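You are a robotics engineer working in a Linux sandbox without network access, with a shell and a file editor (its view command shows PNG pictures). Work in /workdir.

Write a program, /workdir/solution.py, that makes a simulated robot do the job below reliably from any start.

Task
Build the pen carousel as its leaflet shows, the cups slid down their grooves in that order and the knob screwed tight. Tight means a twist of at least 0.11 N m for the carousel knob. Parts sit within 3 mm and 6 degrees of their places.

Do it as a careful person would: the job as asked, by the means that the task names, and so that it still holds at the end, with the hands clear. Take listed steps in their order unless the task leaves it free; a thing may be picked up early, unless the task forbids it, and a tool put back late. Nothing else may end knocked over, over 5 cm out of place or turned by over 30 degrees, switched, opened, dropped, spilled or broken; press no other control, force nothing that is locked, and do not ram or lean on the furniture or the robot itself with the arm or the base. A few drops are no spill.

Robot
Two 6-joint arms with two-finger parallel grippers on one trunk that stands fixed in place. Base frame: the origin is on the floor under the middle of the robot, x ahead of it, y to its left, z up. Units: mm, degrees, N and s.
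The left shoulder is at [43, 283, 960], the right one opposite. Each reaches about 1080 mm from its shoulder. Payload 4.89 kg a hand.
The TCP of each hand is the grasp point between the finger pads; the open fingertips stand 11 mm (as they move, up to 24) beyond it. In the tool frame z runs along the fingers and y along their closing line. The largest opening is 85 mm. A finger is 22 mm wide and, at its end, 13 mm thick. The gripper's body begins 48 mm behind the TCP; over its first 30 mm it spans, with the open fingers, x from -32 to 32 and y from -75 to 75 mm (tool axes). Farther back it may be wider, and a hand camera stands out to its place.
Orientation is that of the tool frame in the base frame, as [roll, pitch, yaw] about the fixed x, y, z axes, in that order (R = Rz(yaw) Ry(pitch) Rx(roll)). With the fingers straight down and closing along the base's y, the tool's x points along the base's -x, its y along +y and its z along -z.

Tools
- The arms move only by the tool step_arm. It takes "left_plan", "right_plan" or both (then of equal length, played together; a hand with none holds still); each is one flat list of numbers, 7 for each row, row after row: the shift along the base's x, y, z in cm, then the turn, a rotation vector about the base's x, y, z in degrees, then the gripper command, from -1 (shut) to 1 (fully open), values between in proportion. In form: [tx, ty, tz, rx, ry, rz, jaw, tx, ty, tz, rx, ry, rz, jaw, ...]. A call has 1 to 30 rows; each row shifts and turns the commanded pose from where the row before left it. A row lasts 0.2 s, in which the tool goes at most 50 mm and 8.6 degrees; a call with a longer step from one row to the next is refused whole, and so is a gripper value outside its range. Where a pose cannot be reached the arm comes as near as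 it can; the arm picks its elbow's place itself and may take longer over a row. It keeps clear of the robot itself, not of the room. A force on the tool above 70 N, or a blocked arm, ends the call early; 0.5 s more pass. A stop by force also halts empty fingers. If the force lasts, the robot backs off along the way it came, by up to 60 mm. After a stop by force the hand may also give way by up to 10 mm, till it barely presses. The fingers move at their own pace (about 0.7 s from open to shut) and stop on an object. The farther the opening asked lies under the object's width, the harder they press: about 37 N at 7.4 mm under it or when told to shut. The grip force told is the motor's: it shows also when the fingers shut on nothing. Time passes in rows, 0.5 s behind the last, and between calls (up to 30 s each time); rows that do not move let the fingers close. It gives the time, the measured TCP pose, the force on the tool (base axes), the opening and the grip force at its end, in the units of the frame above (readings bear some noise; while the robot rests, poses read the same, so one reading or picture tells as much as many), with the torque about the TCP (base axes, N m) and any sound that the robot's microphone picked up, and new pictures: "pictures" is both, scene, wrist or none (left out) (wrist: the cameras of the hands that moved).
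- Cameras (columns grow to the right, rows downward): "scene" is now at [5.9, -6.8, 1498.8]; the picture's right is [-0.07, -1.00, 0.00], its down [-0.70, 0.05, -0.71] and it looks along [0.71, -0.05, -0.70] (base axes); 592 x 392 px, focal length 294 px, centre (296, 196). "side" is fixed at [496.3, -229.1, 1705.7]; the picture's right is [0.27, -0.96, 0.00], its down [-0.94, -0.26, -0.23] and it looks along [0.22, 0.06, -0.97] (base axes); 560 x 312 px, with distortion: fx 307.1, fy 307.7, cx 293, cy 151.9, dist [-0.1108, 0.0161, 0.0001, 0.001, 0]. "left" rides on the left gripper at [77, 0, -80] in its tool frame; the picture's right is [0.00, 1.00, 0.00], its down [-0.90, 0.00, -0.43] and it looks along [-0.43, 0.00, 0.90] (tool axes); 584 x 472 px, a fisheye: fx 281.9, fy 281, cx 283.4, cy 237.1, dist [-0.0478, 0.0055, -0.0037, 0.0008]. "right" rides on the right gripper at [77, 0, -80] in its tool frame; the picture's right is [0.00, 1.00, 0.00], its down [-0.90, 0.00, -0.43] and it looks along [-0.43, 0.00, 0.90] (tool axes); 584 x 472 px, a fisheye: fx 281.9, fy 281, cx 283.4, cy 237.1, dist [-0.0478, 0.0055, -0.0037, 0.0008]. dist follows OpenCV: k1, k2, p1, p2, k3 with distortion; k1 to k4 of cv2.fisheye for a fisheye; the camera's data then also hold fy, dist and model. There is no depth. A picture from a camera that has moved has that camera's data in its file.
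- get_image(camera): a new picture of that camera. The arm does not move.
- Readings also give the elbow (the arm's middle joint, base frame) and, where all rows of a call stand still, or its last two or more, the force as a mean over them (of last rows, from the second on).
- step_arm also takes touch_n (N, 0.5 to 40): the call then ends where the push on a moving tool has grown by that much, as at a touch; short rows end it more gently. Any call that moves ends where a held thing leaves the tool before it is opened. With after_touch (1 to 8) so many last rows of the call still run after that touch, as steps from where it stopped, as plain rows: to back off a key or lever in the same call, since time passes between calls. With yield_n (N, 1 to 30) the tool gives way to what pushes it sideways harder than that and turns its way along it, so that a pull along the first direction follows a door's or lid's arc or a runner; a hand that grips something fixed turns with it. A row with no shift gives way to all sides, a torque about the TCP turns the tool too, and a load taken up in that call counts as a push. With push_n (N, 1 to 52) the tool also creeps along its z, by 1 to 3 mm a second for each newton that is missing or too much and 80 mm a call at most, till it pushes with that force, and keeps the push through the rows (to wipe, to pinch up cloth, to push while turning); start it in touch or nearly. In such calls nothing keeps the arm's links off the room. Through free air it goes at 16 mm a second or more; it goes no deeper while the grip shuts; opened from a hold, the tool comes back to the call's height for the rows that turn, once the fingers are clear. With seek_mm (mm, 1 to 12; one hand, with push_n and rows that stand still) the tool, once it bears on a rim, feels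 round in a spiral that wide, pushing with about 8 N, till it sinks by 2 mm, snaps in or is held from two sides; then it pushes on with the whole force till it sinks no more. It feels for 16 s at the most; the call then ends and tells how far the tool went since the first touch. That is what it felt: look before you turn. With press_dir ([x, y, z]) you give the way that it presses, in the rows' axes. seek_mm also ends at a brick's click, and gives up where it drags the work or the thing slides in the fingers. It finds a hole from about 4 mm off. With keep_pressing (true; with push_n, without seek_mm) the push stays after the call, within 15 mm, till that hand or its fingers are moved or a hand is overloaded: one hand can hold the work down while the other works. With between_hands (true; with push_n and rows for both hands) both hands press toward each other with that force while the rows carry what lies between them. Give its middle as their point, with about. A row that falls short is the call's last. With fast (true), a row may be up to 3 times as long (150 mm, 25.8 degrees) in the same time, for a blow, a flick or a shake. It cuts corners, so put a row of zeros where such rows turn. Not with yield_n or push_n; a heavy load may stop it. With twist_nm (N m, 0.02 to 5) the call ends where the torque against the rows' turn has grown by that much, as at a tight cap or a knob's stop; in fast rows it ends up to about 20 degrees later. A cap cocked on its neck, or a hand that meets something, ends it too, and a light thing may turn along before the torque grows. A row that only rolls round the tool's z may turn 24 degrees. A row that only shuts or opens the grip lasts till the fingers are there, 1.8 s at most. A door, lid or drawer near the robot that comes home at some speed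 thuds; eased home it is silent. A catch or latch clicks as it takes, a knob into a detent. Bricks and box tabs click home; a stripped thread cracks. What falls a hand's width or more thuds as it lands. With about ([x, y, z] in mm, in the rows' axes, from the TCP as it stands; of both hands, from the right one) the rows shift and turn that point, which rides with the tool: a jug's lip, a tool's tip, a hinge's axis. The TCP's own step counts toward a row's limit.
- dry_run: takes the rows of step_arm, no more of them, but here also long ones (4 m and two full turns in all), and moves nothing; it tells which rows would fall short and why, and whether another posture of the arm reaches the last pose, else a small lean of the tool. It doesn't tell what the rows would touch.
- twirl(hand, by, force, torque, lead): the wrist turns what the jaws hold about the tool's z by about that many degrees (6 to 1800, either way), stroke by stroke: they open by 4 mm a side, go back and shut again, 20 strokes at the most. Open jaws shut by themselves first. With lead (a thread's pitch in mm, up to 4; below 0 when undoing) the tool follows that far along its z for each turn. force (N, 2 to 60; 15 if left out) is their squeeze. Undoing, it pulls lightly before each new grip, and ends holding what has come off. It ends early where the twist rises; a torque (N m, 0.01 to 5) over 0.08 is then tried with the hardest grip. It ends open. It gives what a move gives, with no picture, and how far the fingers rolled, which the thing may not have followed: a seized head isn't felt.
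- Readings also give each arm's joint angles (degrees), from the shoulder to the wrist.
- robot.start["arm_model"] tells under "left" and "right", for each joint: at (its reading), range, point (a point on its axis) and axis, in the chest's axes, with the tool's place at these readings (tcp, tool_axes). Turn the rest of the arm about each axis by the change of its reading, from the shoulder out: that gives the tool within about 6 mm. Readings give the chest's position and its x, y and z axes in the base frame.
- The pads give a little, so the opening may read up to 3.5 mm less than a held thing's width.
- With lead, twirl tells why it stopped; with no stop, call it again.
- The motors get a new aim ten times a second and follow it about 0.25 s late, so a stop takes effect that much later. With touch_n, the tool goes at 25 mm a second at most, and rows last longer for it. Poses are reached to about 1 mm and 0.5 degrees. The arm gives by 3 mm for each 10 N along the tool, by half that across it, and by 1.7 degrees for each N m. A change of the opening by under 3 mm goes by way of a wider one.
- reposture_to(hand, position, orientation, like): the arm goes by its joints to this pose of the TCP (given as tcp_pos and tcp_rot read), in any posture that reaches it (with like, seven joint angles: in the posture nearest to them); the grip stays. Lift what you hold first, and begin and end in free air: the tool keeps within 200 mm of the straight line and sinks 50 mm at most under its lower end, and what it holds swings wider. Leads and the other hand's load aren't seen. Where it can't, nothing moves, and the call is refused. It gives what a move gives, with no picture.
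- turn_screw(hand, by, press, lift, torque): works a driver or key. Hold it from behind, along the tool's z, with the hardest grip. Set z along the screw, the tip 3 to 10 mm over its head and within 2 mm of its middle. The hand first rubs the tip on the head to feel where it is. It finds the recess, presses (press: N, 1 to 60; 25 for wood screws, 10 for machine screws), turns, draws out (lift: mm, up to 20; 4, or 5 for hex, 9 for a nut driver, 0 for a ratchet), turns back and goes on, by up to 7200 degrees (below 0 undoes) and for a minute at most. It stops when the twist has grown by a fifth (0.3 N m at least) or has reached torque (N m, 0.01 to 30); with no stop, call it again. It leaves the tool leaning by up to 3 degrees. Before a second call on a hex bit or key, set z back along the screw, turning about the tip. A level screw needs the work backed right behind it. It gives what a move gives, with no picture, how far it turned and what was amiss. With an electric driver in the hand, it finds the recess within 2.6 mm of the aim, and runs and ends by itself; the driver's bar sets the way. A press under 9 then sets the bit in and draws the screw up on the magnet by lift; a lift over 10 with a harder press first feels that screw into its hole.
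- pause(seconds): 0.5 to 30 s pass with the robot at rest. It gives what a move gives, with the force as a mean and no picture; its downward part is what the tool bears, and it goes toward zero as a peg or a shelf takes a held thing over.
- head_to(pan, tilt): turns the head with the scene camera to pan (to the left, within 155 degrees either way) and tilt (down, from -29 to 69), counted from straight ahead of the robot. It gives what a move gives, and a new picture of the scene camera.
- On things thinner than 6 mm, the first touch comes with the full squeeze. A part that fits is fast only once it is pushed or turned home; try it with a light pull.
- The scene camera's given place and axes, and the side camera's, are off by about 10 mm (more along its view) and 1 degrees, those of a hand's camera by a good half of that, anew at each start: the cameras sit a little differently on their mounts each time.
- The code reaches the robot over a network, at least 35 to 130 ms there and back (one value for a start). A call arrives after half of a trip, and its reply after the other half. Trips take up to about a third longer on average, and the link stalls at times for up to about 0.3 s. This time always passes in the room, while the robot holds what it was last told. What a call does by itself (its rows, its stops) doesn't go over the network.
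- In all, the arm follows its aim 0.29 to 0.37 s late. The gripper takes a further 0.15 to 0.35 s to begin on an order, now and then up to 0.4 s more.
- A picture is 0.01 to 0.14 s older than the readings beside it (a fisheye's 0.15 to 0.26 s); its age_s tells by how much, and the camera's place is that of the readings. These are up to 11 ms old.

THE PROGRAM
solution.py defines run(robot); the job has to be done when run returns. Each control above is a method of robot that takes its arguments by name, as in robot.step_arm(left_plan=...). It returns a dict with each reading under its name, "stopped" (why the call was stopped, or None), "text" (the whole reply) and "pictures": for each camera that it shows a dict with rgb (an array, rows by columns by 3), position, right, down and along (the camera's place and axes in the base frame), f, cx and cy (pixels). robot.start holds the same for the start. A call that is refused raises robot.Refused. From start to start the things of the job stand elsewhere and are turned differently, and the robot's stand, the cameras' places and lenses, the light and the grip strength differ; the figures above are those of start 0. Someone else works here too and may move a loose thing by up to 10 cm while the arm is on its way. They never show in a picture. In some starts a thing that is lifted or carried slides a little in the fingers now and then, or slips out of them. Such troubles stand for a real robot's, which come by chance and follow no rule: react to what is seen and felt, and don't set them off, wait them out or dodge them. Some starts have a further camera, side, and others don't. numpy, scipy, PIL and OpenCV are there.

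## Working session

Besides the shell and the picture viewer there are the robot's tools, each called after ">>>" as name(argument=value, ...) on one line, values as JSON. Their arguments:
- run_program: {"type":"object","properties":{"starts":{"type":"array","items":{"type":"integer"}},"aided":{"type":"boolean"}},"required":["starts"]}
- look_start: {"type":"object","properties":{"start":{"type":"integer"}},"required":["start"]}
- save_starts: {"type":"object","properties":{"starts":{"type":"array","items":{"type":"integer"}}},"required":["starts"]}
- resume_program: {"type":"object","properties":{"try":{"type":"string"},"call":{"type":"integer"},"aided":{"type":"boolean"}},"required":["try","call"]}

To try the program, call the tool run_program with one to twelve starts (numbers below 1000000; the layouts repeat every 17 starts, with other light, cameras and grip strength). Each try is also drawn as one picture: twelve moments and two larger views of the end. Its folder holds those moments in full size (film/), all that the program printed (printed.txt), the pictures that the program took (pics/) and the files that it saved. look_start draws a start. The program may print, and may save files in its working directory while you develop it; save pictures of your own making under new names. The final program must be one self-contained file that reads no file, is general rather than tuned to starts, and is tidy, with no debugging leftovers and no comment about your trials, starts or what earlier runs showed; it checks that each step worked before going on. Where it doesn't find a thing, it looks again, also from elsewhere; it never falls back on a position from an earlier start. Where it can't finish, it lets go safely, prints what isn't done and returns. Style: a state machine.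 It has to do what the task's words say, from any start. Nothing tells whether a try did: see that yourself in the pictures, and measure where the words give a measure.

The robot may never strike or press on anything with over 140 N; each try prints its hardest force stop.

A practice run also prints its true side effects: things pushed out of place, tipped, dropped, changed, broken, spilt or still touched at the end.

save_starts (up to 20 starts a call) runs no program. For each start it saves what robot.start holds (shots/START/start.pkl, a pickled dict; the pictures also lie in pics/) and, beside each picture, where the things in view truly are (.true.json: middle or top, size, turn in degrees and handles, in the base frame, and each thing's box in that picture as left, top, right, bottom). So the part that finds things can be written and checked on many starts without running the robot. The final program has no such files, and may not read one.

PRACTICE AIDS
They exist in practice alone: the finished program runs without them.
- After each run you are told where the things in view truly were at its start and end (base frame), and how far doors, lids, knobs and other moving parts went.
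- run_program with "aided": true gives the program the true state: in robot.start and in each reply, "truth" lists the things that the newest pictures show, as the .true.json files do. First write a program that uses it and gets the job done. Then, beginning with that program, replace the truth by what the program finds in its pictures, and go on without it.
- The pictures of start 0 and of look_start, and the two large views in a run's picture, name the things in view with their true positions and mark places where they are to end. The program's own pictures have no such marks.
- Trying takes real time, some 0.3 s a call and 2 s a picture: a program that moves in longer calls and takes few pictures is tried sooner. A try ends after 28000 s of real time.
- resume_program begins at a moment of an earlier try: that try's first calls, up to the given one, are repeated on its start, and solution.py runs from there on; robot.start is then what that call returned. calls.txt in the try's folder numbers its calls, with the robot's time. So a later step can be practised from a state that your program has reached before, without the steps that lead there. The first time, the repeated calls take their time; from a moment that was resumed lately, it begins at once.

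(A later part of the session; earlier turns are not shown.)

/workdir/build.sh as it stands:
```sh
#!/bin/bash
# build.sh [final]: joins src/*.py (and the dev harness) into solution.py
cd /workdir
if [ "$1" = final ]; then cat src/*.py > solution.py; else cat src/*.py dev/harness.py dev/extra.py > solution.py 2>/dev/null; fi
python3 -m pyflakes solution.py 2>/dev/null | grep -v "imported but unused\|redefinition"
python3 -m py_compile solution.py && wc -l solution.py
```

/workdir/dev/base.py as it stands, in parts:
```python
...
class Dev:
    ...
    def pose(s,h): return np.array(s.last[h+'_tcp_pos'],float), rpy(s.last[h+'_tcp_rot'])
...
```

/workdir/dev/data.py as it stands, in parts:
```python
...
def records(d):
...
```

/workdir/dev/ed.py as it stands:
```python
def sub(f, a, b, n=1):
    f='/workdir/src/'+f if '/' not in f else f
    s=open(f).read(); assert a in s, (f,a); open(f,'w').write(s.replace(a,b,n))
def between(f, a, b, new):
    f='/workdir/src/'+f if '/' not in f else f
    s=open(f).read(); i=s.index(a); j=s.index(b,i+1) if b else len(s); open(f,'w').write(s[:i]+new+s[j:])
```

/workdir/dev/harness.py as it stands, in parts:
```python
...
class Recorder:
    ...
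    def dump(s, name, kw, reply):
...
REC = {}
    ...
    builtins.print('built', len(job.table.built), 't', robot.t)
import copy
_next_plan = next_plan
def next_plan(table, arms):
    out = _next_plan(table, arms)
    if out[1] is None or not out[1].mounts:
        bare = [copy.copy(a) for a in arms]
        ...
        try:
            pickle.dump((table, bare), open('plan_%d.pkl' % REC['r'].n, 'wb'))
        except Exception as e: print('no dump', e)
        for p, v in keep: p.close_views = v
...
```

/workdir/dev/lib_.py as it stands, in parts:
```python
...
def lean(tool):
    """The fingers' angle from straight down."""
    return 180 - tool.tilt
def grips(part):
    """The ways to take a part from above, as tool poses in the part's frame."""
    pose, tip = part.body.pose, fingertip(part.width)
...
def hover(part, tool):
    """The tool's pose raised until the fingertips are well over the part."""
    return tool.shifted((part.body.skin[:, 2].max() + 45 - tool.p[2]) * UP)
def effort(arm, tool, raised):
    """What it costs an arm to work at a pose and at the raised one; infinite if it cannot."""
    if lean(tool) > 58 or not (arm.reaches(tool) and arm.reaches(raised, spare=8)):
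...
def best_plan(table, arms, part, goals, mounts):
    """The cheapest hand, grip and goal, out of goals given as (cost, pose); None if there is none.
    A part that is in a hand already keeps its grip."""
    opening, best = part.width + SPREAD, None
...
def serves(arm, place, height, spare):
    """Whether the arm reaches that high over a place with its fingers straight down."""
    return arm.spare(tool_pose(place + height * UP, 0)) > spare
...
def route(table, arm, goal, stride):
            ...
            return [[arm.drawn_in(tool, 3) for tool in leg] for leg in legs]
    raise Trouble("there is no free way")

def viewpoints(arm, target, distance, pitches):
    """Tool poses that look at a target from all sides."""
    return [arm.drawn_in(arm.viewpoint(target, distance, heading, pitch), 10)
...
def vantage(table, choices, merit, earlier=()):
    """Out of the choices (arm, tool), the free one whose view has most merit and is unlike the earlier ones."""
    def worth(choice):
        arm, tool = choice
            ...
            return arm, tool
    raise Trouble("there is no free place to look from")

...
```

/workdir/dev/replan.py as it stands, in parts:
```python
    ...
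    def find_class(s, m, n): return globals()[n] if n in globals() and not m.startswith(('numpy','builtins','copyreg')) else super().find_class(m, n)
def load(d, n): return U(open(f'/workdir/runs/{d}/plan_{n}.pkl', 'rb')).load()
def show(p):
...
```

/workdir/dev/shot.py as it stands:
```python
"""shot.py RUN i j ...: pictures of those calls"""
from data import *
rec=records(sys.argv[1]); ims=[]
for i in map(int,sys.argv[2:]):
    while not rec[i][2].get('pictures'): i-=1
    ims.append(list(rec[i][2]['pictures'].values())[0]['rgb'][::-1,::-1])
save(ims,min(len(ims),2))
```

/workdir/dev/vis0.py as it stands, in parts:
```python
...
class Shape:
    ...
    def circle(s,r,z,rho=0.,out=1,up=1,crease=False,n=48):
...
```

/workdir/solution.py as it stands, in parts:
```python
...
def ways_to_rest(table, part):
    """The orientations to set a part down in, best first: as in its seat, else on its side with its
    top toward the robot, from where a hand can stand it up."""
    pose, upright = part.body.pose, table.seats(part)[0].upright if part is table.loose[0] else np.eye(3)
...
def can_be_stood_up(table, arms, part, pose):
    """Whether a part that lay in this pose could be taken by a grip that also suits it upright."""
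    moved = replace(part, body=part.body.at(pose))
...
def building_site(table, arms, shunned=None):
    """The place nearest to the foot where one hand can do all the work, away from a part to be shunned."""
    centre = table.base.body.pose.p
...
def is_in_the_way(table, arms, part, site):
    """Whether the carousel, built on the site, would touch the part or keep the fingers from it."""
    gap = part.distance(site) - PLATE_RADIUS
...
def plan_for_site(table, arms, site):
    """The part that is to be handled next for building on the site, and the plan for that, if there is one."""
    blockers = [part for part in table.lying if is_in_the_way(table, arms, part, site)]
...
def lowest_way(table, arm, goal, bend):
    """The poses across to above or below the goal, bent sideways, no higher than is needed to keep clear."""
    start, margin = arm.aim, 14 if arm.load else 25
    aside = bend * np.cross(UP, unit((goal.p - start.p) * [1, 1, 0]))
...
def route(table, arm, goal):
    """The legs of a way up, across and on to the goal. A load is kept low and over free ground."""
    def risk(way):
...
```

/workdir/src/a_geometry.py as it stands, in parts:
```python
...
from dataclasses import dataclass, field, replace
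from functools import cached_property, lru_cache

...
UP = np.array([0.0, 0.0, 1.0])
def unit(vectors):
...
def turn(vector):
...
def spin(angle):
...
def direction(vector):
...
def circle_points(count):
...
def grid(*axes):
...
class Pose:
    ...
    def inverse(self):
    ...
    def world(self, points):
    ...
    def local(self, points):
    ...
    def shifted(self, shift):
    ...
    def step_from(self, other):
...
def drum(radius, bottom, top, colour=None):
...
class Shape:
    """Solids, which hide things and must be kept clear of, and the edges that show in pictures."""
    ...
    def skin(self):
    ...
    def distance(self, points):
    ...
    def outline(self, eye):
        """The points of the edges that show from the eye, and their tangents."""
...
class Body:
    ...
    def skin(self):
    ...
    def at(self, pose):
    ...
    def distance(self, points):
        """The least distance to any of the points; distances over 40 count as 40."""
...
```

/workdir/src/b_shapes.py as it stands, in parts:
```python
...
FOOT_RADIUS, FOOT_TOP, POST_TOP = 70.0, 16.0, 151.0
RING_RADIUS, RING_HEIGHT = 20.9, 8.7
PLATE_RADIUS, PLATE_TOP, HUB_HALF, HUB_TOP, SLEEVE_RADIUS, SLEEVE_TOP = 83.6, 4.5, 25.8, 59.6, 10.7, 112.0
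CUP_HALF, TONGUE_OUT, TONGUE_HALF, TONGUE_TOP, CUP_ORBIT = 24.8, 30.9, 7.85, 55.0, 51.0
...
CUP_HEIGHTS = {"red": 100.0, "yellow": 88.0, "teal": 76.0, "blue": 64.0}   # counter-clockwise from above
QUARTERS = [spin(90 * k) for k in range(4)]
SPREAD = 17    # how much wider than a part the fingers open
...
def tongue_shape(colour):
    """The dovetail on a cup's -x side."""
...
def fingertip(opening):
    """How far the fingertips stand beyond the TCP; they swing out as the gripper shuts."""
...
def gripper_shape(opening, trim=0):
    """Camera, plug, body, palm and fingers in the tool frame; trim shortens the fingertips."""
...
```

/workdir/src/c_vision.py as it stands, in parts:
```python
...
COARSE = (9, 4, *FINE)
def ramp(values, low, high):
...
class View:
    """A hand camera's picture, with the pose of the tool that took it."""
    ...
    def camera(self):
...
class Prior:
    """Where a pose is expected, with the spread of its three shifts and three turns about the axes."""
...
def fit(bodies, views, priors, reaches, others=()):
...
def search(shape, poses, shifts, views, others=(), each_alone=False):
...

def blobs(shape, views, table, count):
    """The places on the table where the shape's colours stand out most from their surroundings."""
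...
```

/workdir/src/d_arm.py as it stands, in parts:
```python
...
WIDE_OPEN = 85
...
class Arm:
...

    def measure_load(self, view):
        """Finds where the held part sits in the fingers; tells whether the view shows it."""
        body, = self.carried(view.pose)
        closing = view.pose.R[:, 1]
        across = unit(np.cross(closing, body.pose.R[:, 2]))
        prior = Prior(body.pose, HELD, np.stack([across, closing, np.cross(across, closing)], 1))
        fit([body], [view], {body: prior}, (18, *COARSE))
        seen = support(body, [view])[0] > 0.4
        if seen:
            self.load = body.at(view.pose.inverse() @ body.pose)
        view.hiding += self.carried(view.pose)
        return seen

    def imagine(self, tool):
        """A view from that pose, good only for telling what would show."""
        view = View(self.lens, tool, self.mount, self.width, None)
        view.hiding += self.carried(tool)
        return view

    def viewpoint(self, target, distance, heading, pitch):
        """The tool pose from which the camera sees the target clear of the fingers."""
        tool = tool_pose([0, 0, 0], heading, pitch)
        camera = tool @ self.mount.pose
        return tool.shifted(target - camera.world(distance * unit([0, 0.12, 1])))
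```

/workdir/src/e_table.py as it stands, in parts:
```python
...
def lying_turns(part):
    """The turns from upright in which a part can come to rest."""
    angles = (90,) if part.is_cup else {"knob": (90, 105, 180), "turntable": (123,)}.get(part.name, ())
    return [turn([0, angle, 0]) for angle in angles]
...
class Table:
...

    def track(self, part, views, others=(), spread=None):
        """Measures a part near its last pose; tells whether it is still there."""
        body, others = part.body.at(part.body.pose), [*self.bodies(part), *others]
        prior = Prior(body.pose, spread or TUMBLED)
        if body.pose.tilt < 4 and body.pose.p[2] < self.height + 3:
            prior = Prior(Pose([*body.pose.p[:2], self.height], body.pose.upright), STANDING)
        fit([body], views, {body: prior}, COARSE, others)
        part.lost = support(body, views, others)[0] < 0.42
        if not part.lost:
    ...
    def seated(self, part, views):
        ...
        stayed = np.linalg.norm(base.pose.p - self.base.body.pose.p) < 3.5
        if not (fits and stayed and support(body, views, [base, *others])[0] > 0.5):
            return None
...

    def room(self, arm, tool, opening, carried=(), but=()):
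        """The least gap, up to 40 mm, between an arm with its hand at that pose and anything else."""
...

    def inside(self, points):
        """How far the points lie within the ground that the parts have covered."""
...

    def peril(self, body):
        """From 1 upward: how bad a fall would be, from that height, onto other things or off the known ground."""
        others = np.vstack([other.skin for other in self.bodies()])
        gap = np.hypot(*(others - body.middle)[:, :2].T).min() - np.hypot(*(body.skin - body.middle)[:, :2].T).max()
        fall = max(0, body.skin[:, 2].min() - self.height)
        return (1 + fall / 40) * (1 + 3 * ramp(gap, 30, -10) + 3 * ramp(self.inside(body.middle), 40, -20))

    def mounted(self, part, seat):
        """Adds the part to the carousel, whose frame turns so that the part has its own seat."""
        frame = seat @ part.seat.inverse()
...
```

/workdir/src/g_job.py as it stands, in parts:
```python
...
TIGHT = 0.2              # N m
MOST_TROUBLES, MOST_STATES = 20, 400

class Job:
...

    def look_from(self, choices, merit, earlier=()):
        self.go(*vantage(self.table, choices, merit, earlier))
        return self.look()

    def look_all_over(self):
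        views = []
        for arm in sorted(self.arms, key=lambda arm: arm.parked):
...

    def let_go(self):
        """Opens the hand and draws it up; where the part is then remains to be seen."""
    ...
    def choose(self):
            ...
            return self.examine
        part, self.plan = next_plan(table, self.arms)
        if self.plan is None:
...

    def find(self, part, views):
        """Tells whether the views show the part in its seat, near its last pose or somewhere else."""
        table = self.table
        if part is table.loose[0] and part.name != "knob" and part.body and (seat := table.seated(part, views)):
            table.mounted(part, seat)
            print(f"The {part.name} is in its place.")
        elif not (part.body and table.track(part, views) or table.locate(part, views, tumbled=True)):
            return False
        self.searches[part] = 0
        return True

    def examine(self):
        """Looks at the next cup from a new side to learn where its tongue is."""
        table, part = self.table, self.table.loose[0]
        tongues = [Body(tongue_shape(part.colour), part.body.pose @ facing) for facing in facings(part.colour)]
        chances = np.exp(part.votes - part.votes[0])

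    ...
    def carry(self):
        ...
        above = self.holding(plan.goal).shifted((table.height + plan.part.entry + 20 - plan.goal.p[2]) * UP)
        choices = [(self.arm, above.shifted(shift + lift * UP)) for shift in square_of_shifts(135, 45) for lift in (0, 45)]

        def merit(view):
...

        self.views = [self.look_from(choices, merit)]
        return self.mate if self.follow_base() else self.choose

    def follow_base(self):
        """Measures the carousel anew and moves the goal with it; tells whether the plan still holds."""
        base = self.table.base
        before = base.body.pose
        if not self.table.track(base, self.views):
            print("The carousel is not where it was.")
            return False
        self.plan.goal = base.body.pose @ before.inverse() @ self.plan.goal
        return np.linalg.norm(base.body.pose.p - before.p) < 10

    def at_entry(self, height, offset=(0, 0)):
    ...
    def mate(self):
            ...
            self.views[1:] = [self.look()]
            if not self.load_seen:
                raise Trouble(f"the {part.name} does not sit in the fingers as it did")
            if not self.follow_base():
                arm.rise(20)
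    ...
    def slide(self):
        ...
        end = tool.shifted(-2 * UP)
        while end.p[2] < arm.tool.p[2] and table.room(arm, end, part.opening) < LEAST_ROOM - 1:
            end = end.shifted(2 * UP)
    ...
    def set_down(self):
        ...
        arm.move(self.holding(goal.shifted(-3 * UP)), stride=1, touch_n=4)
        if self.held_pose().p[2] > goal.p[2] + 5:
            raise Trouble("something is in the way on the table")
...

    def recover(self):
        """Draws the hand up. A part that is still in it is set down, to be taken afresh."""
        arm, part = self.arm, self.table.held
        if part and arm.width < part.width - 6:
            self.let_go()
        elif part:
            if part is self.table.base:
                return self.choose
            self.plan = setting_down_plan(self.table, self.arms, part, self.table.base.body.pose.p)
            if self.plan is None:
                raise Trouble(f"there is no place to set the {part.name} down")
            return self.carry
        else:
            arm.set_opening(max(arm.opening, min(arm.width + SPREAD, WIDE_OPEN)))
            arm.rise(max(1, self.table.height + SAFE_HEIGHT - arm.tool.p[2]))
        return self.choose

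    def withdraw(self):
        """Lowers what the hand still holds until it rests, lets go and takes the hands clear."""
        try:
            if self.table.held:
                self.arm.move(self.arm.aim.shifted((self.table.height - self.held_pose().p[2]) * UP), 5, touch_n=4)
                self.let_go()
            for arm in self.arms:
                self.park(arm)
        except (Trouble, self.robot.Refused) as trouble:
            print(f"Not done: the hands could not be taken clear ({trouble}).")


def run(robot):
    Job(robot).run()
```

```bash
cd /workdir && cp -r src /workdir/dev/src_backup_021 && PYTHONPATH=dev python3 - <<'E'
from ed import *
sub('/workdir/dev/harness.py',"""            pickle.dump((table, bare), open('plan_%d.pkl' % REC['r'].n, 'wb'))
""","""            with open('plan_%d.pkl' % REC['r'].n, 'wb') as f: Dumper(f).dump((table, bare))
""")
sub('/workdir/dev/harness.py',"import copy\n","""import copy
class Dumper(pickle.Pickler):
    def persistent_id(s, o): return o.__name__ if isinstance(o, type) and o in (Table, Part, Body, Shape, Solid, Pose, Arm, Mount) else None
""")
sub('/workdir/dev/replan.py',"def load(d, n)","    def persistent_load(s, n): return globals()[n]\ndef load(d, n)")
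E
: > dev/extra.py; ./build.sh; sed -n 100,122p runs/021_start2/trace.txt | cut -c1-200; cd dev; python3 shot.py 021_start2 185 189; grep -n "^\[" ../runs/021_start2/trace.txt | sed -n 38,56p
```

```text
1801 solution.py
[175 t=309] approach right red cup
   track red cup True [0.8  0.86] [ 720.7  -280.86  729.81] ERR [-0.4  0.1 -0.2] yaw 0.6 tilt 0.1/0 [ 1.7 -1.5 -1.3 -1.6 -3.2 -3.5 -4.  -3.9]
[179 t=314] take right red cup
   # 180 step_arm 5  [720.4, -280.5, 829.9] F [-0.2, 0.2, -0.1] M [-0.01, -0.02, 0.01] 
[185 t=324] carry right red cup
   DROP red cup from [ 676. -205.  834.]
carry: forced drop
[188 t=330] recover right red cup
[190 t=333] seek right ['red cup']
   seated red cup False [-0.  0.] [-0.   -0.01 -0.5  -0.06 -0.06  0.01]
   track red cup False [-0.16  0.  ] [ 665.77 -167.27  833.7 ] ERR [-169.4   50.7  125.7] yaw 93.1 tilt 0.0/90 [ 1.7 -1.5 -1.3 -1.6 -3.2 -3.5 -4.  -3.9]
   locate red cup True [ 786.45 -211.75  760.19] tilt 91 ERR [ 0.5 -0.1 -1.4] yaw 56.1 tilt 90.7/90 [ 0.   0.  -0.5 -0.2 -0.2 -0.7 -0.5 -0.2]
[192 t=334] examine right []
   track red cup True [0.82 0.71] [ 786.3  -212.18  761.37] ERR [ 0.4 -0.5  0. ] yaw 66.3 tilt 90.4/90 [ 0.  -0.1 -0.8 -0.4 -0.9 -2.3 -1.6 -0.9]
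[196 t=342] examine right []
   track red cup True [0.86 0.87] [ 785.54 -211.93  761.44] ERR [-0.4 -0.5  0.1] yaw 18.0 tilt 90.4/90 [ 0.  -0.7 -1.1 -0.4 -1.2 -2.6 -2.3 -1.9]
[200 t=348] examine right []
   track red cup True [0.84 0.73] [ 784.42 -211.37  760.69] ERR [-1.5  0.2 -0.9] yaw 57.2 tilt 90.7/90 [ 0.  -0.7 -1.5 -1.  -2.1 -3.9 -3.5 -2.8]
[204 t=358] examine right []
   track red cup True [0.84 0.86] [ 785.29 -211.52  761.81] ERR [-0.6  0.1  0.6] yaw -48.6 tilt 90.2/90 [ 0.  -0.8 -1.8 -1.  -2.9 -4.7 -4.7 -4.1]
[208 t=368] examine right []
   track red cup True [0.87 0.89] [ 785.82 -211.97  762.67] ERR [-0.1 -0.2  0.5] yaw 10.5 tilt 91.3/90 [ 0.  -0.8 -2.3 -1.4 -3.3 -6.  -5.5 -4.6]
no dump Can't pickle <class '<run_path>.Table'>: import of module '<run_path>' failed
108:[190 t=333] seek right ['red cup']
112:[192 t=334] examine right []
114:[196 t=342] examine right []
116:[200 t=348] examine right []
118:[204 t=358] examine right []
120:[208 t=368] examine right []
124:[212 t=375] approach right blue cup
126:[216 t=382] take right blue cup
128:[220 t=390] carry right blue cup
129:[223 t=394] set_down right blue cup
133:[229 t=402] seek right ['blue cup']
137:[231 t=404] approach right blue cup
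139:[235 t=409] take right blue cup
141:[240 t=417] carry right blue cup
142:[243 t=420] set_down right blue cup
146:[249 t=429] seek right ['blue cup']
150:[251 t=430] approach right blue cup
152:[255 t=435] take right blue cup
154:[261 t=444] carry right blue cup
```

```bash
cd /workdir && cat > /tmp/s1.py <<'E'
t=job.table; red=t.loose[0]
R=spin(-10)@turn([0,90,0])@spin(180)
print=builtins.print
for k in range(4):
    Rk=R@QUARTERS[k]
    red.body=Body(red.plain+tongue_shape('red'),Pose([785.8,-212,0],Rk)); red.body.pose.p[2]=730-red.body.skin[:,2].min()
    t0=time.time(); part,plan=next_plan(t,job.arms)
    print(k,red.body.pose.p,red.body.pose.R[:,0].round(1),part.name,plan and (plan.part.name,plan.mounts,plan.cost,plan.goal.p,plan.goal.tilt,direction(plan.goal.R[:,2])),time.time()-t0)
print([(p.name,p.body.pose.p.round()) for p in t.parts])
E
FAST=1 AT=2 SCRIPT=/tmp/s1.py python3 dev/mock.py fx 2 0
```

```text
0 [ 785.8 -212.   760.9] [-0.  0.  1.] red cup ('blue cup', False, np.float64(20.393047332763672), array([ 723.05, -284.  ,  730.  ]), np.float64(0.0), np.float64(0.0)) 5.1551454067230225
1 [ 785.8 -212.   754.8] [-0.2 -1.   0. ] red cup ('blue cup', False, np.float64(20.393047332763672), array([ 723.05, -284.  ,  730.  ]), np.float64(0.0), np.float64(0.0)) 4.611515998840332
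2 [ 785.8 -212.   754.8] [ 0. -0. -1.] red cup ('blue cup', False, np.float64(20.393047332763672), array([ 723.05, -284.  ,  730.  ]), np.float64(0.0), np.float64(0.0)) 5.091292381286621
3 [ 785.8 -212.   754.8] [ 0.2  1.  -0. ] red cup ('blue cup', False, np.float64(20.393047332763672), array([ 723.05, -284.  ,  730.  ]), np.float64(0.0), np.float64(0.0)) 5.097564697265625
[('foot', array([757., -63., 730.])), ('red cup', array([ 786., -212.,  755.])), ('yellow cup', array([ 644., -193.,  730.])), ('teal cup', array([ 909., -138.,  730.])), ('blue cup', array([ 837., -300.,  730.])), ('knob', array([682.,  63., 730.]))]
```

```bash
cd /workdir && cat > src/f_plan.py <<'E'
# ------------------------------------------------------------------ planning

LEAST_ROOM = 4
MOST_LEAN = 58
SAFE_HEIGHT = 205     # of the TCP over the table: the fingers clear the post
BUILT_CAROUSEL = Shape([drum(PLATE_RADIUS, 0, FOOT_TOP + RING_HEIGHT + PLATE_TOP + CUP_HEIGHTS["red"])])


@dataclass
class Plan:
    cost: float
    arm: Arm
    part: Part
    grip: Pose          # the tool in the part's frame
    goal: Pose          # the part in the base frame
    mounts: bool        # on the carousel; else it is set down on the table


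def lean(tool):
    """The fingers' angle from straight down."""
    return 180 - tool.tilt


def grips(part):
    """The ways to take a part from above, as tool poses in the part's frame."""
    pose, tip = part.body.pose, fingertip(part.width)
    if not part.is_cup and pose.tilt > 30:
        first = direction(pose.R.T @ np.cross(pose.R[:, 2], UP))
    else:
        first = 0
    heights = [part.grip]
    if part.is_cup and pose.tilt > 45:
        heights = [part.depth] if pose.tilt > 135 else [part.grip, part.grip / 2]
    floor = part.body.skin[:, 2].min() + 1.5
    for height, angle in itertools.product(heights, range(0, 360, 90 if part.is_cup else 15)):
        closing = pose.R @ spin(first + angle)[:, 0]
        if abs(closing[2]) > 0.5:
            continue
        down = unit(closing[2] * closing - UP)
        for pitch in (0, 12, -12, 22, -22, 33, -33, 45, -45, 55, -55) if height == heights[0] else (0, 12, -12):
            R = np.stack([np.cross(closing, down), closing, down], 1) @ turn([0, -pitch, 0])
            tool = Pose(pose.world(height * UP) - (tip - part.depth) * R[:, 2], R)
            lowest = tool.world(grid([-11, 11], [-part.width / 2 - 13, part.width / 2 + 13], [tip]))[:, 2].min()
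            yield pose.inverse() @ tool.shifted(max(0, floor - lowest) * UP)


def hover(part, tool):
    """The tool's pose raised until the fingertips are well over the part."""
    return tool.shifted((part.body.skin[:, 2].max() + 45 - tool.p[2]) * UP)


def effort(arm, tool, raised):
    """What it costs an arm to work at a pose and at the raised one; infinite if it cannot."""
    if lean(tool) > MOST_LEAN or not (arm.reaches(tool) and arm.reaches(raised, spare=8)):
        return np.inf
    spare, roll, _, _ = arm.posture(raised)
    leaning = lean(tool) * (1.2 if tool.R[2, 0] < 0 else 1) + max(0, lean(tool) - 46)
    return leaning + 0.5 * max(0, 30 - spare) + 0.2 * max(0, abs(roll) - 120)


def crowding(room):
    return np.inf if room < LEAST_ROOM else 2 * max(0, 14 - room)


def serves(arm, place, height, spare):
    """Whether the arm reaches that high over a place with its fingers straight down."""
    return arm.spare(tool_pose(place + height * UP, 0)) > spare


@dataclass
class Planner:
    """Chooses what to move next, with which hand and grip, and where to."""
    table: Table
    arms: list
    yielding: tuple = ()     # parts that count as gone when another one is taken
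    reserved: tuple = ()     # bodies and stances that a part which is set down has to keep clear of

    def next_plan(self):
        """The part that is due and the plan for it or, if the hand cannot get at it, for what is in the way."""
        site = self.building_site()
        part, plan = self.plan_for_site(site)
        if plan or self.table.held:
            return part, plan
        plan = self.making_way(part, site)
        if plan is None and part is not self.table.base and part.body.gap(self.table.base.body) < 40:
            plan = self.plan_for_site(self.building_site(shunned=part))[1]
        return part, plan

    def making_way(self, part, site):
        """A plan for one of the parts without which there would be a plan for this one."""
        others = [other for other in self.table.lying if other is not part]
        wish = replace(self, yielding=others).plan_for_site(site)[1]
        if wish is None:
            return None
        stances = [Stance(wish.arm, pose @ wish.grip, part.opening, [part.body.at(pose)])
                   for pose in (part.body.pose, wish.goal)]
        blockers = [other for other in others if stances[0].gap(other.body) < LEAST_ROOM]
        plans = (replace(self, reserved=stances).setting_down_plan(other, site) for other in blockers)
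        return next(filter(None, plans), None)

    def building_site(self, shunned=None):
        """The place nearest to the foot where one hand can do all the work, away from a part to be shunned."""
        table = self.table
        centre = np.r_[table.base.body.pose.p[:2], table.height]

        def workable(place, spare):
            return any(serves(arm, place, SAFE_HEIGHT + 10, CUP_ORBIT + spare) for arm in self.arms)

        def price(place):
            gaps = [(part.distance(place) - PLATE_RADIUS, 20 if part is shunned else 1) for part in table.lying]
            crowd = sum(150 * (gap < 5) + weight * max(0, 55 - gap) for gap, weight in gaps)
            return np.linalg.norm(place - centre) + crowd

        if workable(centre, 0 if table.built else 10) and shunned is None and table.held is not table.base:
            return centre
        sites = [place for place in table.places(FOOT_RADIUS - 15) if workable(place, 20)]
        return min(sites, key=price, default=centre)

    def is_in_the_way(self, part, site):
        """Whether the carousel, built on the site, would touch the part or keep the fingers from it."""
        table, gap = self.table, part.distance(site) - PLATE_RADIUS
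        if part.name in ("ring", "turntable") or part is table.loose[0]:
            return not table.stands_on(site) and gap < (5 if len(table.built) > 1 else FOOT_RADIUS + 8 - PLATE_RADIUS)
        if not 5 < gap < 80:
            return gap <= 5
        built, hand = Body(BUILT_CAROUSEL, Pose(site)), gripper_shape(round(part.opening))
        tools = (part.body.pose @ grip for grip in grips(part))
        return not any(min(effort(arm, tool, hover(part, tool)) for arm in self.arms) < 50
                       and built.gap(Body(hand, tool)) > LEAST_ROOM + 2 for tool in tools)

    def plan_for_site(self, site):
        """The part that is to be handled next for building on the site, and the plan for that, if there is one."""
        table = self.table
        blockers = [part for part in table.lying if self.is_in_the_way(part, site)]
        part = blockers[0] if blockers else table.loose[0] if table.stands_on(site) else table.base
        if part is table.base and table.held in (None, part) or table.held is table.base:
            goals = [(0, Pose(site, spin(angle) @ table.base.body.pose.upright)) for angle in range(0, 360, 30)]
            return table.base, self.best_plan(table.base, goals, False)
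        if blockers or table.held not in (None, part):
            return part, self.setting_down_plan(table.held or part, site)
        seats = [(0, seat) for seat in table.seats(part)]
        return part, self.best_plan(part, seats, True) or self.setting_down_plan(part, site)

    def free_places(self, part, site, upright):
        """Some good places off the site, with their costs. A part that stands there is in reach of the hand
        that builds; one that lies there has room around it."""
        table, shape = self.table, part.body.shape
        radius = np.linalg.norm(shape.skin[:, :2], axis=1).max() if upright else shape.radius - 15
        builder = max(self.arms, key=lambda arm: arm.spare(tool_pose(site + SAFE_HEIGHT * UP, 0)))
        others = np.vstack([body.skin for body in table.bodies(part)] + [site + PLATE_RADIUS * circle_points(40)])
        choices, places = [], []
        for place in table.places(min(radius, 45) - 12):
            off_site = np.linalg.norm(place - site) - PLATE_RADIUS - radius
            gap = np.hypot(*(others - place)[:, :2].T).min() - radius
            if min(gap, off_site) > 8 and (serves(builder, place, 160, 20) or not upright):
                way = np.hypot(*(place - part.body.middle)[:2])
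                choices.append((max(0, 45 - gap) + 2 * max(0, 60 - off_site) + 0.05 * way, place))
        for cost, place in sorted(choices, key=lambda choice: choice[0]):
            if len(places) < (8 if upright else 16) and all(np.linalg.norm(place - other) > 45 for _, other in places):
                if all(thing.gap(Body(shape, Pose(place))) > 18 for thing in self.reserved):
                    places.append((cost, place))
        return places

    def ways_to_rest(self, part):
        """The orientations to set a part down in, best first: as in its seat, else on its side with its
        top toward the robot, from where a hand can stand it up."""
        pose = part.body.pose
        if pose.tilt > 135:
            return [turn([0, -90, 0]) @ spin(angle) for angle in (180, 0, 90, 270)]
        upright = self.table.seats(part)[0].upright if part is self.table.loose[0] else np.eye(3)
        return [upright] + [spin(180 - direction(pose.R[:, 2])) @ pose.R] * bool(pose.tilt > 45)

    def can_be_stood_up(self, part, pose):
        """Whether a part that lay in this pose could be taken by a grip that also suits it upright."""
        moved = replace(part, body=part.body.at(pose))
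        tools = [pose @ grip for grip in grips(moved) if lean(grip) < MOST_LEAN]
        return any(effort(arm, tool, hover(moved, tool)) < MOST_LEAN + 10
                   and self.table.room(Stance(arm, tool, moved.opening), but=[part]) > LEAST_ROOM + 3
                   for tool in tools for arm in self.arms)

    def setting_down_plan(self, part, site):
        """Brings a part to a free place, upright if that can be done."""
        for R in self.ways_to_rest(part):
            upright = R[2, 2] > 0.9
            goals = [(cost + 0.3 * abs(angle) * part.is_cup, resting(part.body.shape, place, spin(angle) @ R, place[2]))
                     for cost, place in self.free_places(part, site, upright) for angle in range(-180, 180, 20)]
            plan = self.best_plan(part, [goal for goal in goals if upright or self.can_be_stood_up(part, goal[1])], False)
            if plan:
                return plan
        return None

    def takings(self, part, mounts):
        """The hands and grips for a part with their costs, cheapest first. One that is held keeps its grip."""
        if self.table.held:
            return [(0, arm, arm.load.pose.inverse()) for arm in self.arms if arm.load]
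        takings = []
        for arm, grip in itertools.product(self.arms, grips(part)):
            tool = part.body.pose @ grip
            if not mounts or lean(grip) < (3 if part.name == "knob" else 25):
                sees_tongue = part.is_cup and grip.R[0, 0] < -0.5
                takings.append((effort(arm, tool, hover(part, tool)) + 10 * (not sees_tongue) + 3 * arm.parked, arm, grip))
        return sorted(takings, key=lambda taking: taking[0])

    def best_plan(self, part, goals, mounts):
        """The cheapest hand, grip and goal, out of goals given as (cost, pose); None if there is none.
        It is best if the wrist rolls little and, on the way to the carousel, if the camera leads."""
        table, best, least = self.table, None, min((extra for extra, _ in goals), default=0)
        for cost, arm, grip in self.takings(part, mounts):
            if cost >= (best.cost - 4 if best else np.inf):
                break
            start, ends = part.body.pose @ grip, []
            cost += 0 if arm.load else crowding(table.room(Stance(arm, start, part.opening), but=self.yielding))
            for extra, goal in goals if np.isfinite(cost) else []:
                tool, rise = goal @ grip, table.height + part.entry + 20 - goal.p[2] if mounts else 50
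                extra += 0.02 * abs(arm.posture(tool)[1] - arm.posture(start)[1])
                extra += 5 * (1 - tool.R[:, 0] @ unit((tool.p - start.p) * [1, 1, 0])) * (mounts and not part.is_cup)
                ends.append((cost + extra - least + effort(arm, tool, tool.shifted(rise * UP)), goal))
            for total, goal in sorted(ends, key=lambda end: end[0])[:24]:
                if total >= (best.cost if best else np.inf):
                    break
                lowest = goal.shifted((POST_TOP - FOOT_TOP - 40) * UP) if mounts and part.name == "ring" else goal
                total += crowding(table.room(Stance(arm, lowest @ grip, part.opening), but=[part]))
                if not mounts and any(part.body.at(goal).gap(other) < LEAST_ROOM for other in table.bodies(part)):
                    continue
                if total < (best.cost if best else np.inf):
                    best = Plan(total, arm, part, grip, goal, mounts)
        return best


# ------------------------------------------------------------------ ways through the air

def is_free(table, arm, tool):
    return table.room(Stance(arm, tool, arm.width, arm.carried(tool))) > (14 if arm.load else 25)


def lowest_way(table, arm, goal, bend):
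    """The poses across to above or below the goal, bent sideways, no higher than is needed to keep clear.
    The way passes over anything whose place is not known."""
    start = arm.aim
    aside = bend * np.cross(UP, unit((goal.p - start.p) * [1, 1, 0]))
    hang = max(tool.p[2] - Stance(arm, tool, arm.width, arm.carried(tool)).bottom for tool in (start, goal))
    unknown = [table.height + np.ptp(part.plain.skin[:, 2]) + hang + 30 for part in table.lost]
    for height in max([start.p[2], 0 if arm.load else goal.p[2], *unknown]) + np.arange(0, 330, 12):
        ends = (tool.shifted((height - tool.p[2]) * UP) for tool in (start, goal))
        way = arm.line(*ends, 20 if arm.load else 40)
        way = [arm.drawn_in(tool.shifted(np.sin(angle) * aside), 3)
               for tool, angle in zip(way, np.linspace(0, np.pi, len(way)))]
        if all(is_free(table, arm, tool) for tool in way[::-1]):
            return way
    return None


def risk(table, arm, way):
    """The length of a way, weighted by how bad a fall of the load would be."""
    return sum(np.linalg.norm(b.step_from(a)) * table.peril(load) for a, b in zip(way, way[1:]) for load in arm.carried(b))


def route(table, arm, goal):
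    """The legs of a way up, across and on to the goal. A load is kept low and over free ground."""
    span = np.hypot(*(goal.p - arm.aim.p)[:2])
    bends = span * np.array([0, 0.2, -0.2, 0.4, -0.4]) if arm.load and span > 80 else [0]
    ways = [way for bend in bends if (way := lowest_way(table, arm, goal, bend))]
    if not ways:
        raise Trouble("there is no free way")
    way, stride = min(ways, key=lambda way: risk(table, arm, way)), 25 if arm.load else 42
    legs = [arm.line(arm.aim, way[0], stride), way, arm.line(way[-1], goal, stride)]
    return [[arm.drawn_in(tool, 3) for tool in leg] for leg in legs if np.linalg.norm(leg[-1].step_from(leg[0])) > 0.5]


def viewpoints(arm, target, distance, pitches):
    """Tool poses that look at a target from all sides."""
    return [arm.drawn_in(arm.viewpoint(target, distance, heading, pitch), 10)
            for heading in range(0, 360, 30) for pitch in pitches]


def vantage(table, choices, merit, earlier=(), onward=None):
    """Out of the choices (arm, tool), the free one whose view has most merit and is unlike the earlier ones.
    With a load it should lie on a safe way to where the tool goes next."""
    def worth(choice):
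        arm, tool = choice
        view = arm.imagine(tool)
        novelty = min([1, *(ramp(np.linalg.norm(view.camera.p - other.camera.p), 0, 150) for other in earlier)])
        way = np.linalg.norm(tool.step_from(arm.tool)) + 300 * arm.parked
        if onward:
            below = Pose([*tool.p[:2], min(tool.p[2], arm.tool.p[2] + 25)], tool.R)
            above = Pose([*tool.p[:2], max(tool.p[2], onward.p[2])], tool.R)
            stops = [Pose([*arm.tool.p[:2], below.p[2]], tool.R), below, above, onward]
            way += 0.7 * sum(risk(table, arm, arm.line(a, b, 40)) for a, b in zip(stops, stops[1:]))
        return merit(view) * novelty * np.exp(-way / 2000)

    choices = [(arm, tool) for arm, tool in choices if arm.reaches(tool) and is_free(table, arm, tool)]
    if not choices:
        raise Trouble("there is no free place to look from")
    return max(choices, key=worth)


E
PYTHONPATH=dev python3 - <<'E'
from ed import *
sub('c_vision.py','''def blobs(''','''def is_shown(body, views, others=(), least=0.5):
    edges, colours = support(body, views, others)
    return edges > least and colours > 0.25


def blobs(''')
between('d_arm.py','    def measure_load','    def imagine','''    def measure_load(self, view):
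        """Finds where the held part sits in the fingers, even if it has slid down or swung;
        tells whether the view shows it."""
        expected, = self.carried(view.pose)
        closing = view.pose.R[:, 1]
        across = unit(np.cross(closing, expected.pose.R[:, 2]))

        def fitted(pose, reaches):
            body, axes = expected.at(pose), np.stack([across, closing, np.cross(across, closing)], 1)
            fit([body], [view], {body: Prior(pose, HELD, axes)}, reaches)
            return support(body, [view])[0], body

        edges, body = fitted(expected.pose, (18, *COARSE))
        if edges < 0.62:
            swings = [view.pose @ Pose(R=turn([0, angle, 0])) @ view.pose.inverse() for angle in range(-48, 49, 6)]
            poses = [swing @ expected.pose.shifted(-drop * UP) for swing in swings for drop in range(0, 41, 8)]
            shifts = grid(*[np.arange(-4, 5, 2)] * 2) @ [across, UP]
            for _, pose in search(expected.shape, poses, shifts, [view])[:3]:
                edges, body = max((edges + 0.05, body), fitted(pose, COARSE), key=lambda found: found[0])
        seen = is_shown(body, [view], least=0.45)
        if seen:
            self.load = body.at(view.pose.inverse() @ body.pose)
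        view.hiding += self.carried(view.pose)
        return seen

''')
sub('d_arm.py','''        return tool.shifted(target - camera.world(distance * unit([0, 0.12, 1])))
''','''        return tool.shifted(target - camera.world(distance * unit([0, 0.12, 1])))


class Stance:
    """The space that an arm fills with its hand at a pose."""

    def __init__(self, arm, tool, opening, carried=()):
        self.bodies = [Body(gripper_shape(round(opening), trim=5), tool), *carried]
        self.links = arm.posture(tool)[3]

    @property
    def bottom(self):
        return min(self.links[:, 2].min() - ARM_RADIUS, *(body.skin[:, 2].min() for body in self.bodies))

    def gap(self, other):
        links = other.shape.distance(other.pose.local(self.links)).min() - ARM_RADIUS
        return min(links, *(other.gap(body) for body in self.bodies))
''')
between('e_table.py','    def room(','    def inside','''    def room(self, stance, but=()):
        """The least gap, up to 40 mm, between an arm and anything else."""
        return min(stance.bottom - self.height, *map(stance.gap, self.bodies(*but) + self.surroundings))

''')
between('e_table.py','    def peril(','    def mounted','''    def peril(self, body):
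        """From 1 upward: how bad a fall would be, from that height, onto other things or off the known ground."""
        skin, middle = body.skin, body.middle
        radius = np.hypot(*(skin - middle)[:, :2].T).max()
        gap = min([100, *(np.hypot(*(other.skin - middle)[:, :2].T).min() - radius for other in self.bodies())])
        fall = max(0, skin[:, 2].min() - self.height)
        return (1 + fall / 40) * (1 + 3 * ramp(gap, 30, -10) + 3 * ramp(self.inside(middle) - radius / 2, 50, -30))

''')
sub('e_table.py','''        if not (fits and stayed and support(body, views, [base, *others])[0] > 0.5):''','''        if not (fits and stayed and is_shown(body, views, [base, *others], least=0.55)):''')
sub('e_table.py','''        body, others = part.body.at(part.body.pose), [*self.bodies(part), *others]
        prior = Prior(body.pose, spread or TUMBLED)
''','''        body, others = part.body.at(part.body.pose), self.bodies(part)
        if part is self.base and part.period:
            spun = [body.pose @ Pose(R=spin(angle)) for angle in range(-40, 41, 4)]
            body.pose = search(body.shape, spun, square_of_shifts(2), views, others)[0][1]
        prior = Prior(body.pose, spread or TUMBLED)
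''')
sub('e_table.py','def track(self, part, views, others=(), spread=None):','def track(self, part, views, spread=None):')
sub('e_table.py','''        """Measures a part near its last pose; tells whether it is still there."""''','''        """Measures a part near its last pose; tells whether it is still there. The turntable may have spun."""''')
sub('e_table.py','part.lost = support(body, views, others)[0] < 0.42','part.lost = not is_shown(body, views, others, least=0.45 if part is self.base else 0.5)')
g='g_job.py'
sub(g,'MOST_TROUBLES, MOST_STATES = 20, 400','MOST_SLIDE = 11          # mm or degrees, of a part in the fingers\nMOST_TROUBLES, MOST_STATES = 20, 300')
sub(g,'''    def look_from(self, choices, merit, earlier=()):
        self.go(*vantage(self.table, choices, merit, earlier))
''','''    def look_from(self, choices, merit, earlier=(), onward=None):
        self.go(*vantage(self.table, choices, merit, earlier, onward))
''')
sub(g,'''    def let_go(self):''','''    def check_load(self):
        slide = (self.arm.load.pose @ self.plan.grip).step_from(Pose())
        if not self.load_seen or np.abs(slide).max() > MOST_SLIDE:
            raise Trouble(f"the {self.plan.part.name} does not sit in the fingers as it did")

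    def planner(self, **options):
        if self.table.held:
            self.table.held.body, = self.arm.carried(self.arm.tool)
        return Planner(self.table, self.arms, **options)

    def let_go(self):''')
sub(g,'next_plan(table, self.arms)','self.planner().next_plan()')
sub(g,'''            if not self.load_seen:
                raise Trouble(f"the {part.name} does not sit in the fingers as it did")
''','''            self.check_load()
''')
sub(g,'''        choices = [(self.arm, above.shifted(shift + lift * UP)) for shift in square_of_shifts(135, 45) for lift in (0, 45)]
''','''        lifts = (10 - plan.part.entry, 0, 45)
        choices = [(self.arm, above.shifted(shift + lift * UP)) for shift in square_of_shifts(135, 45) for lift in lifts]
''')
sub(g,'''        self.views = [self.look_from(choices, merit)]
''','''        self.views = [self.look_from(choices, merit, onward=above)]
        self.check_load()
''')
sub(g,'''        base = self.table.base
        before = base.body.pose
''','''        base = self.table.base
        before, goal = base.body.pose, self.plan.goal
''')
sub(g,'''        self.plan.goal = base.body.pose @ before.inverse() @ self.plan.goal
        return np.linalg.norm(base.body.pose.p - before.p) < 10
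''','''        self.plan.goal = base.body.pose @ before.inverse() @ goal
        return np.abs(self.plan.goal.step_from(goal)).max() < 10
''')
sub(g,'table.room(arm, end, part.opening)','table.room(Stance(arm, end, part.opening))')
sub(g,'''        if self.held_pose().p[2] > goal.p[2] + 5:''','''        if self.load_seen and self.held_pose().p[2] > goal.p[2] + 6:''')
sub(g,'''        self.look()
        arm.move(self.holding(goal.shifted(10 * UP)), stride=5, touch_n=5)
        arm.move(self.holding(goal.shifted(-3 * UP)), stride=1, touch_n=4)
''','''        self.look()
        if not arm.move(self.holding(goal.shifted(10 * UP)), stride=5, touch_n=5):
            arm.move(self.holding(goal.shifted(-3 * UP)), stride=1, touch_n=4)
''')
between(g,'    def recover(self):','def run(robot)','''    def recover(self):
        """Draws the hand up. A part that is still in it is set down, to be taken afresh; one that has
        fallen out may have turned the carousel."""
        table, arm, part = self.table, self.arm, self.table.held
        if part and arm.width < part.width - 6:
            self.let_go()
            table.base.lost |= part.body.gap(table.base.body) < 40
        elif part and part is not table.base:
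            failed = [] if self.plan.mounts else [part.body.at(self.plan.goal)]
            plan = self.planner(reserved=failed).setting_down_plan(part, table.base.body.pose.p)
            if plan is None:
                raise Trouble(f"there is no place to set the {part.name} down")
            self.plan = plan
            return self.carry
        elif not part:
            arm.set_opening(max(arm.opening, min(arm.width + SPREAD, WIDE_OPEN)))
            arm.rise(max(1, table.height + SAFE_HEIGHT - arm.tool.p[2]))
        return self.choose

    def lower(self):
        """Lowers the held part until it rests on something."""
        self.arm.move(self.arm.aim.shifted((self.table.height - 3 - self.held_pose().p[2]) * UP), stride=5, touch_n=4)

    def withdraw(self):
        """Sets down what the hand still holds and takes the hands clear."""
        for step in [self.lower, self.let_go] * bool(self.table.held) + [partial(self.park, arm) for arm in self.arms]:
            try:
                step()
            except (Trouble, self.robot.Refused) as trouble:
                print(f"While taking the hands clear: {trouble}")


''')
sub('a_geometry.py','cached_property, lru_cache','cached_property, lru_cache, partial')
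sub('/workdir/dev/harness.py','''_next_plan = next_plan
def next_plan(table, arms):
    out = _next_plan(table, arms)
''','''_next_plan = Planner.next_plan
def next_plan(s):
    out = _next_plan(s); table, arms = s.table, s.arms
''')
open('/workdir/dev/harness.py','a').write('Planner.next_plan = next_plan\n')
sub('/workdir/dev/replan.py','next_plan(table, arms)','Planner(table, arms).next_plan()')
E
./build.sh; sed -i 's/next_plan(t,job.arms)/Planner(t,job.arms).next_plan()/' /tmp/s1.py; FAST=1 AT=2 SCRIPT=/tmp/s1.py python3 dev/mock.py fx 2 0; tail -5 runs/fx_start2/trace.txt
```

```text
1891 solution.py
built 0 t 0.0
  File "solution.py", line 1076, in room
TypeError: 'numpy.float64' object is not iterable

END t=0 calls 0 cpu 1
RESULT ('FAILED', [], False, [0, 97, 83, 201])
```

```bash
cd /workdir && PYTHONPATH=dev python3 - <<'E'
from ed import *
sub('e_table.py','min(stance.bottom - self.height, *map(stance.gap, self.bodies(*but) + self.surroundings))','min([stance.bottom - self.height, *map(stance.gap, self.bodies(*but) + self.surroundings)])')
g='g_job.py'
sub(g,'''            table.base.lost |= part.body.gap(table.base.body) < 40
''','')
sub(g,'''        """Draws the hand up. A part that is still in it is set down, to be taken afresh; one that has
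        fallen out may have turned the carousel."""''','''        """Draws the hand up. A part that is still in it is set down, to be taken afresh."""''')
between(g,'    def find(','    def examine','''    def find(self, part, views):
        """Tells whether the views show the part in its seat, near its last pose or somewhere else.
        One that has fallen onto the carousel may have turned or shifted it."""
        table, base, last = self.table, self.table.base, part.body
        if part is table.loose[0] and part.name != "knob" and last and (seat := table.seated(part, views)):
            table.mounted(part, seat)
            print(f"The {part.name} is in its place.")
        elif not (last and table.track(part, views)):
            if not table.locate(part, views, tumbled=True):
                return False
            if last and part is not base and not base.lost and base.distance(last.middle) < part.plain.radius:
                table.track(base, views)
        self.searches[part] = 0
        return True

''')
E
./build.sh; FAST=1 AT=2 SCRIPT=/tmp/s1.py python3 dev/mock.py fx 2 0; tail -5 runs/fx_start2/trace.txt
```

```text
1893 solution.py
0 [ 785.8 -212.   760.9] [-0.  0.  1.] red cup ('teal cup', False, np.float64(20.313702736986627), array([ 723.05, -284.  ,  730.  ]), np.float64(0.0), np.float64(0.0)) 14.65950870513916
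1 [ 785.8 -212.   754.8] [-0.2 -1.   0. ] red cup ('teal cup', False, np.float64(20.313702736986627), array([ 723.05, -284.  ,  730.  ]), np.float64(0.0), np.float64(0.0)) 15.412051916122437
2 [ 785.8 -212.   754.8] [ 0. -0. -1.] red cup ('teal cup', False, np.float64(20.313702736986627), array([ 723.05, -284.  ,  730.  ]), np.float64(0.0), np.float64(0.0)) 13.390395164489746
3 [ 785.8 -212.   754.8] [ 0.2  1.  -0. ] red cup ('teal cup', False, np.float64(20.313702736986627), array([ 723.05, -284.  ,  730.  ]), np.float64(0.0), np.float64(0.0)) 15.030698537826538
[('foot', array([757., -63., 730.])), ('red cup', array([ 786., -212.,  755.])), ('yellow cup', array([ 644., -193.,  730.])), ('teal cup', array([ 909., -138.,  730.])), ('blue cup', array([ 837., -300.,  730.])), ('knob', array([682.,  63., 730.]))]
[90 t=137] slide left turntable
   # 91 step_arm 8  [756.8, -63.0, 855.5] F [0, 0, 0] M [0, 0, 0] depth 124.2
   # 92 step_arm 8 STOP [757.0, -62.9, 853.5] F [0, 0, 0] M [0, 0, 0] depth 126.2
[94 t=148] seek left ['turntable']
The turntable is in its place.
```

```bash
cd /workdir && cat > dev/views.py <<'E'
"""Rebuilds calibrated views of a recorded run: R = Replay('021_start0'); R.view(i); R.truth(i)"""
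import sys, glob, os, time
sys.path.insert(0, '/workdir/dev')
from data import records, save, tile
exec(''.join(open(f).read() for f in sorted(glob.glob('/workdir/src/*.py'))))
np.set_printoptions(precision=2, suppress=True, linewidth=200)
TRUE_NAMES = {'foot': 'carousel foot', 'ring': 'bearing ring', 'turntable': 'carousel turntable', 'knob': 'carousel knob', **{c + ' cup': c + ' pen cup' for c in CUP_HEIGHTS}}
class Replay:
    def __init__(s, d):
        s.rec = records(d); s.readings = dict(s.rec[0][2])
        s.arms = {h: Arm(None, h, s.readings) for h in ('left', 'right')}; s.table = Table()
        s.shots = [i for i, r in enumerate(s.rec) if r[0] == 'get_image']
        s.table.calibrate([s.view(i) for i in s.shots[:10]], [a.mount for a in s.arms.values()])
        s.part = {p.name: p for p in s.table.parts}
    def view(s, i):
        assert s.rec[i][0] == 'get_image', [k for k in s.shots if abs(k - i) < 8]
        h = s.rec[i][1]['camera']; s.readings.update(s.rec[i - 1][2]); a = s.arm = s.arms[h]
        return View(s.rec[i][2]['pictures'][h], a.tool, a.mount, a.width, s.table.height)
    def truth(s, i): return {t['name']: t for t in s.rec[i][2].get('truth') or []}
def draw(view, bodies, scale=2):
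    im = cv2.resize(view.picture['rgb'], None, fx=scale, fy=scale, interpolation=cv2.INTER_CUBIC)
    for b in bodies:
        for p in view.outline(b)[1]: cv2.circle(im, tuple(((p + .5) * scale).astype(int)), 1, (255, 0, 255), -1)
    return im[::-1, ::-1]
E
cat > /tmp/t1.py <<'E'
exec(open('/workdir/dev/views.py').read())
for d,name,cases in [('021_start0','turntable',[107,111]),('021_start11','teal cup',[278,284]),('021_start2','blue cup',[287])]:
    R=Replay(d); p=R.part[name]
    for i in cases:
        i=min(R.shots,key=lambda k:abs(k-i)); v=R.view(i); a=R.arm; t=R.truth(i)[TRUE_NAMES[name]]
        z=p.grip+fingertip(p.width)-p.depth
        yaw=t['yaw'] if t['tilt']<10 else 0
        shape=p.plain+tongue_shape(p.colour) if p.is_cup else p.plain
        if t['tilt']<10: a.load=Body(shape,v.pose.inverse()@Pose(v.pose.p-z*UP,spin(yaw))); keep=a.load
        else: a.load=keep
        t0=time.time(); ok=a.measure_load(v); b,=a.carried(v.pose); v.hiding.pop()
        print(d,i,ok,support(b,[v]),b.pose.world(p.plain.middle),t['centre'],b.pose.tilt,t['tilt'],time.time()-t0)
E
python3 /tmp/t1.py
```

```text
021_start0 107 True (np.float64(0.7764260953783771), np.float64(0.6917591951787472)) [821.11  42.81 923.45] [821.0, 42.0, 923.0] 0.04348578193807342 0 0.7070620059967041
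021_start0 111 False (np.float64(0.0007170194286011436), np.float64(0.09371375206306025)) [733.21 -96.7  946.63] [725.0, -60.0, 925.0] 0.29999999999688165 39 0.9572315216064453
021_start11 278 True (np.float64(0.791297624328342), np.float64(0.693559934549472)) [ 808.98 -110.09  851.96] [808.0, -113.0, 854.0] 1.1300025518833758 1 0.658818244934082
021_start11 284 True (np.float64(0.6632573629608807), np.float64(0.5562171214817985)) [675.16 -19.13 850.08] [675.0, -22.0, 852.0] 1.8542370506334416 1 0.6036930084228516
021_start2 287 True (np.float64(0.7756532839948055), np.float64(0.7894149185797456)) [ 723.09 -282.34  777.64] [720.0, -283.0, 778.0] 0.46850194610385704 0 0.5965671539306641
```

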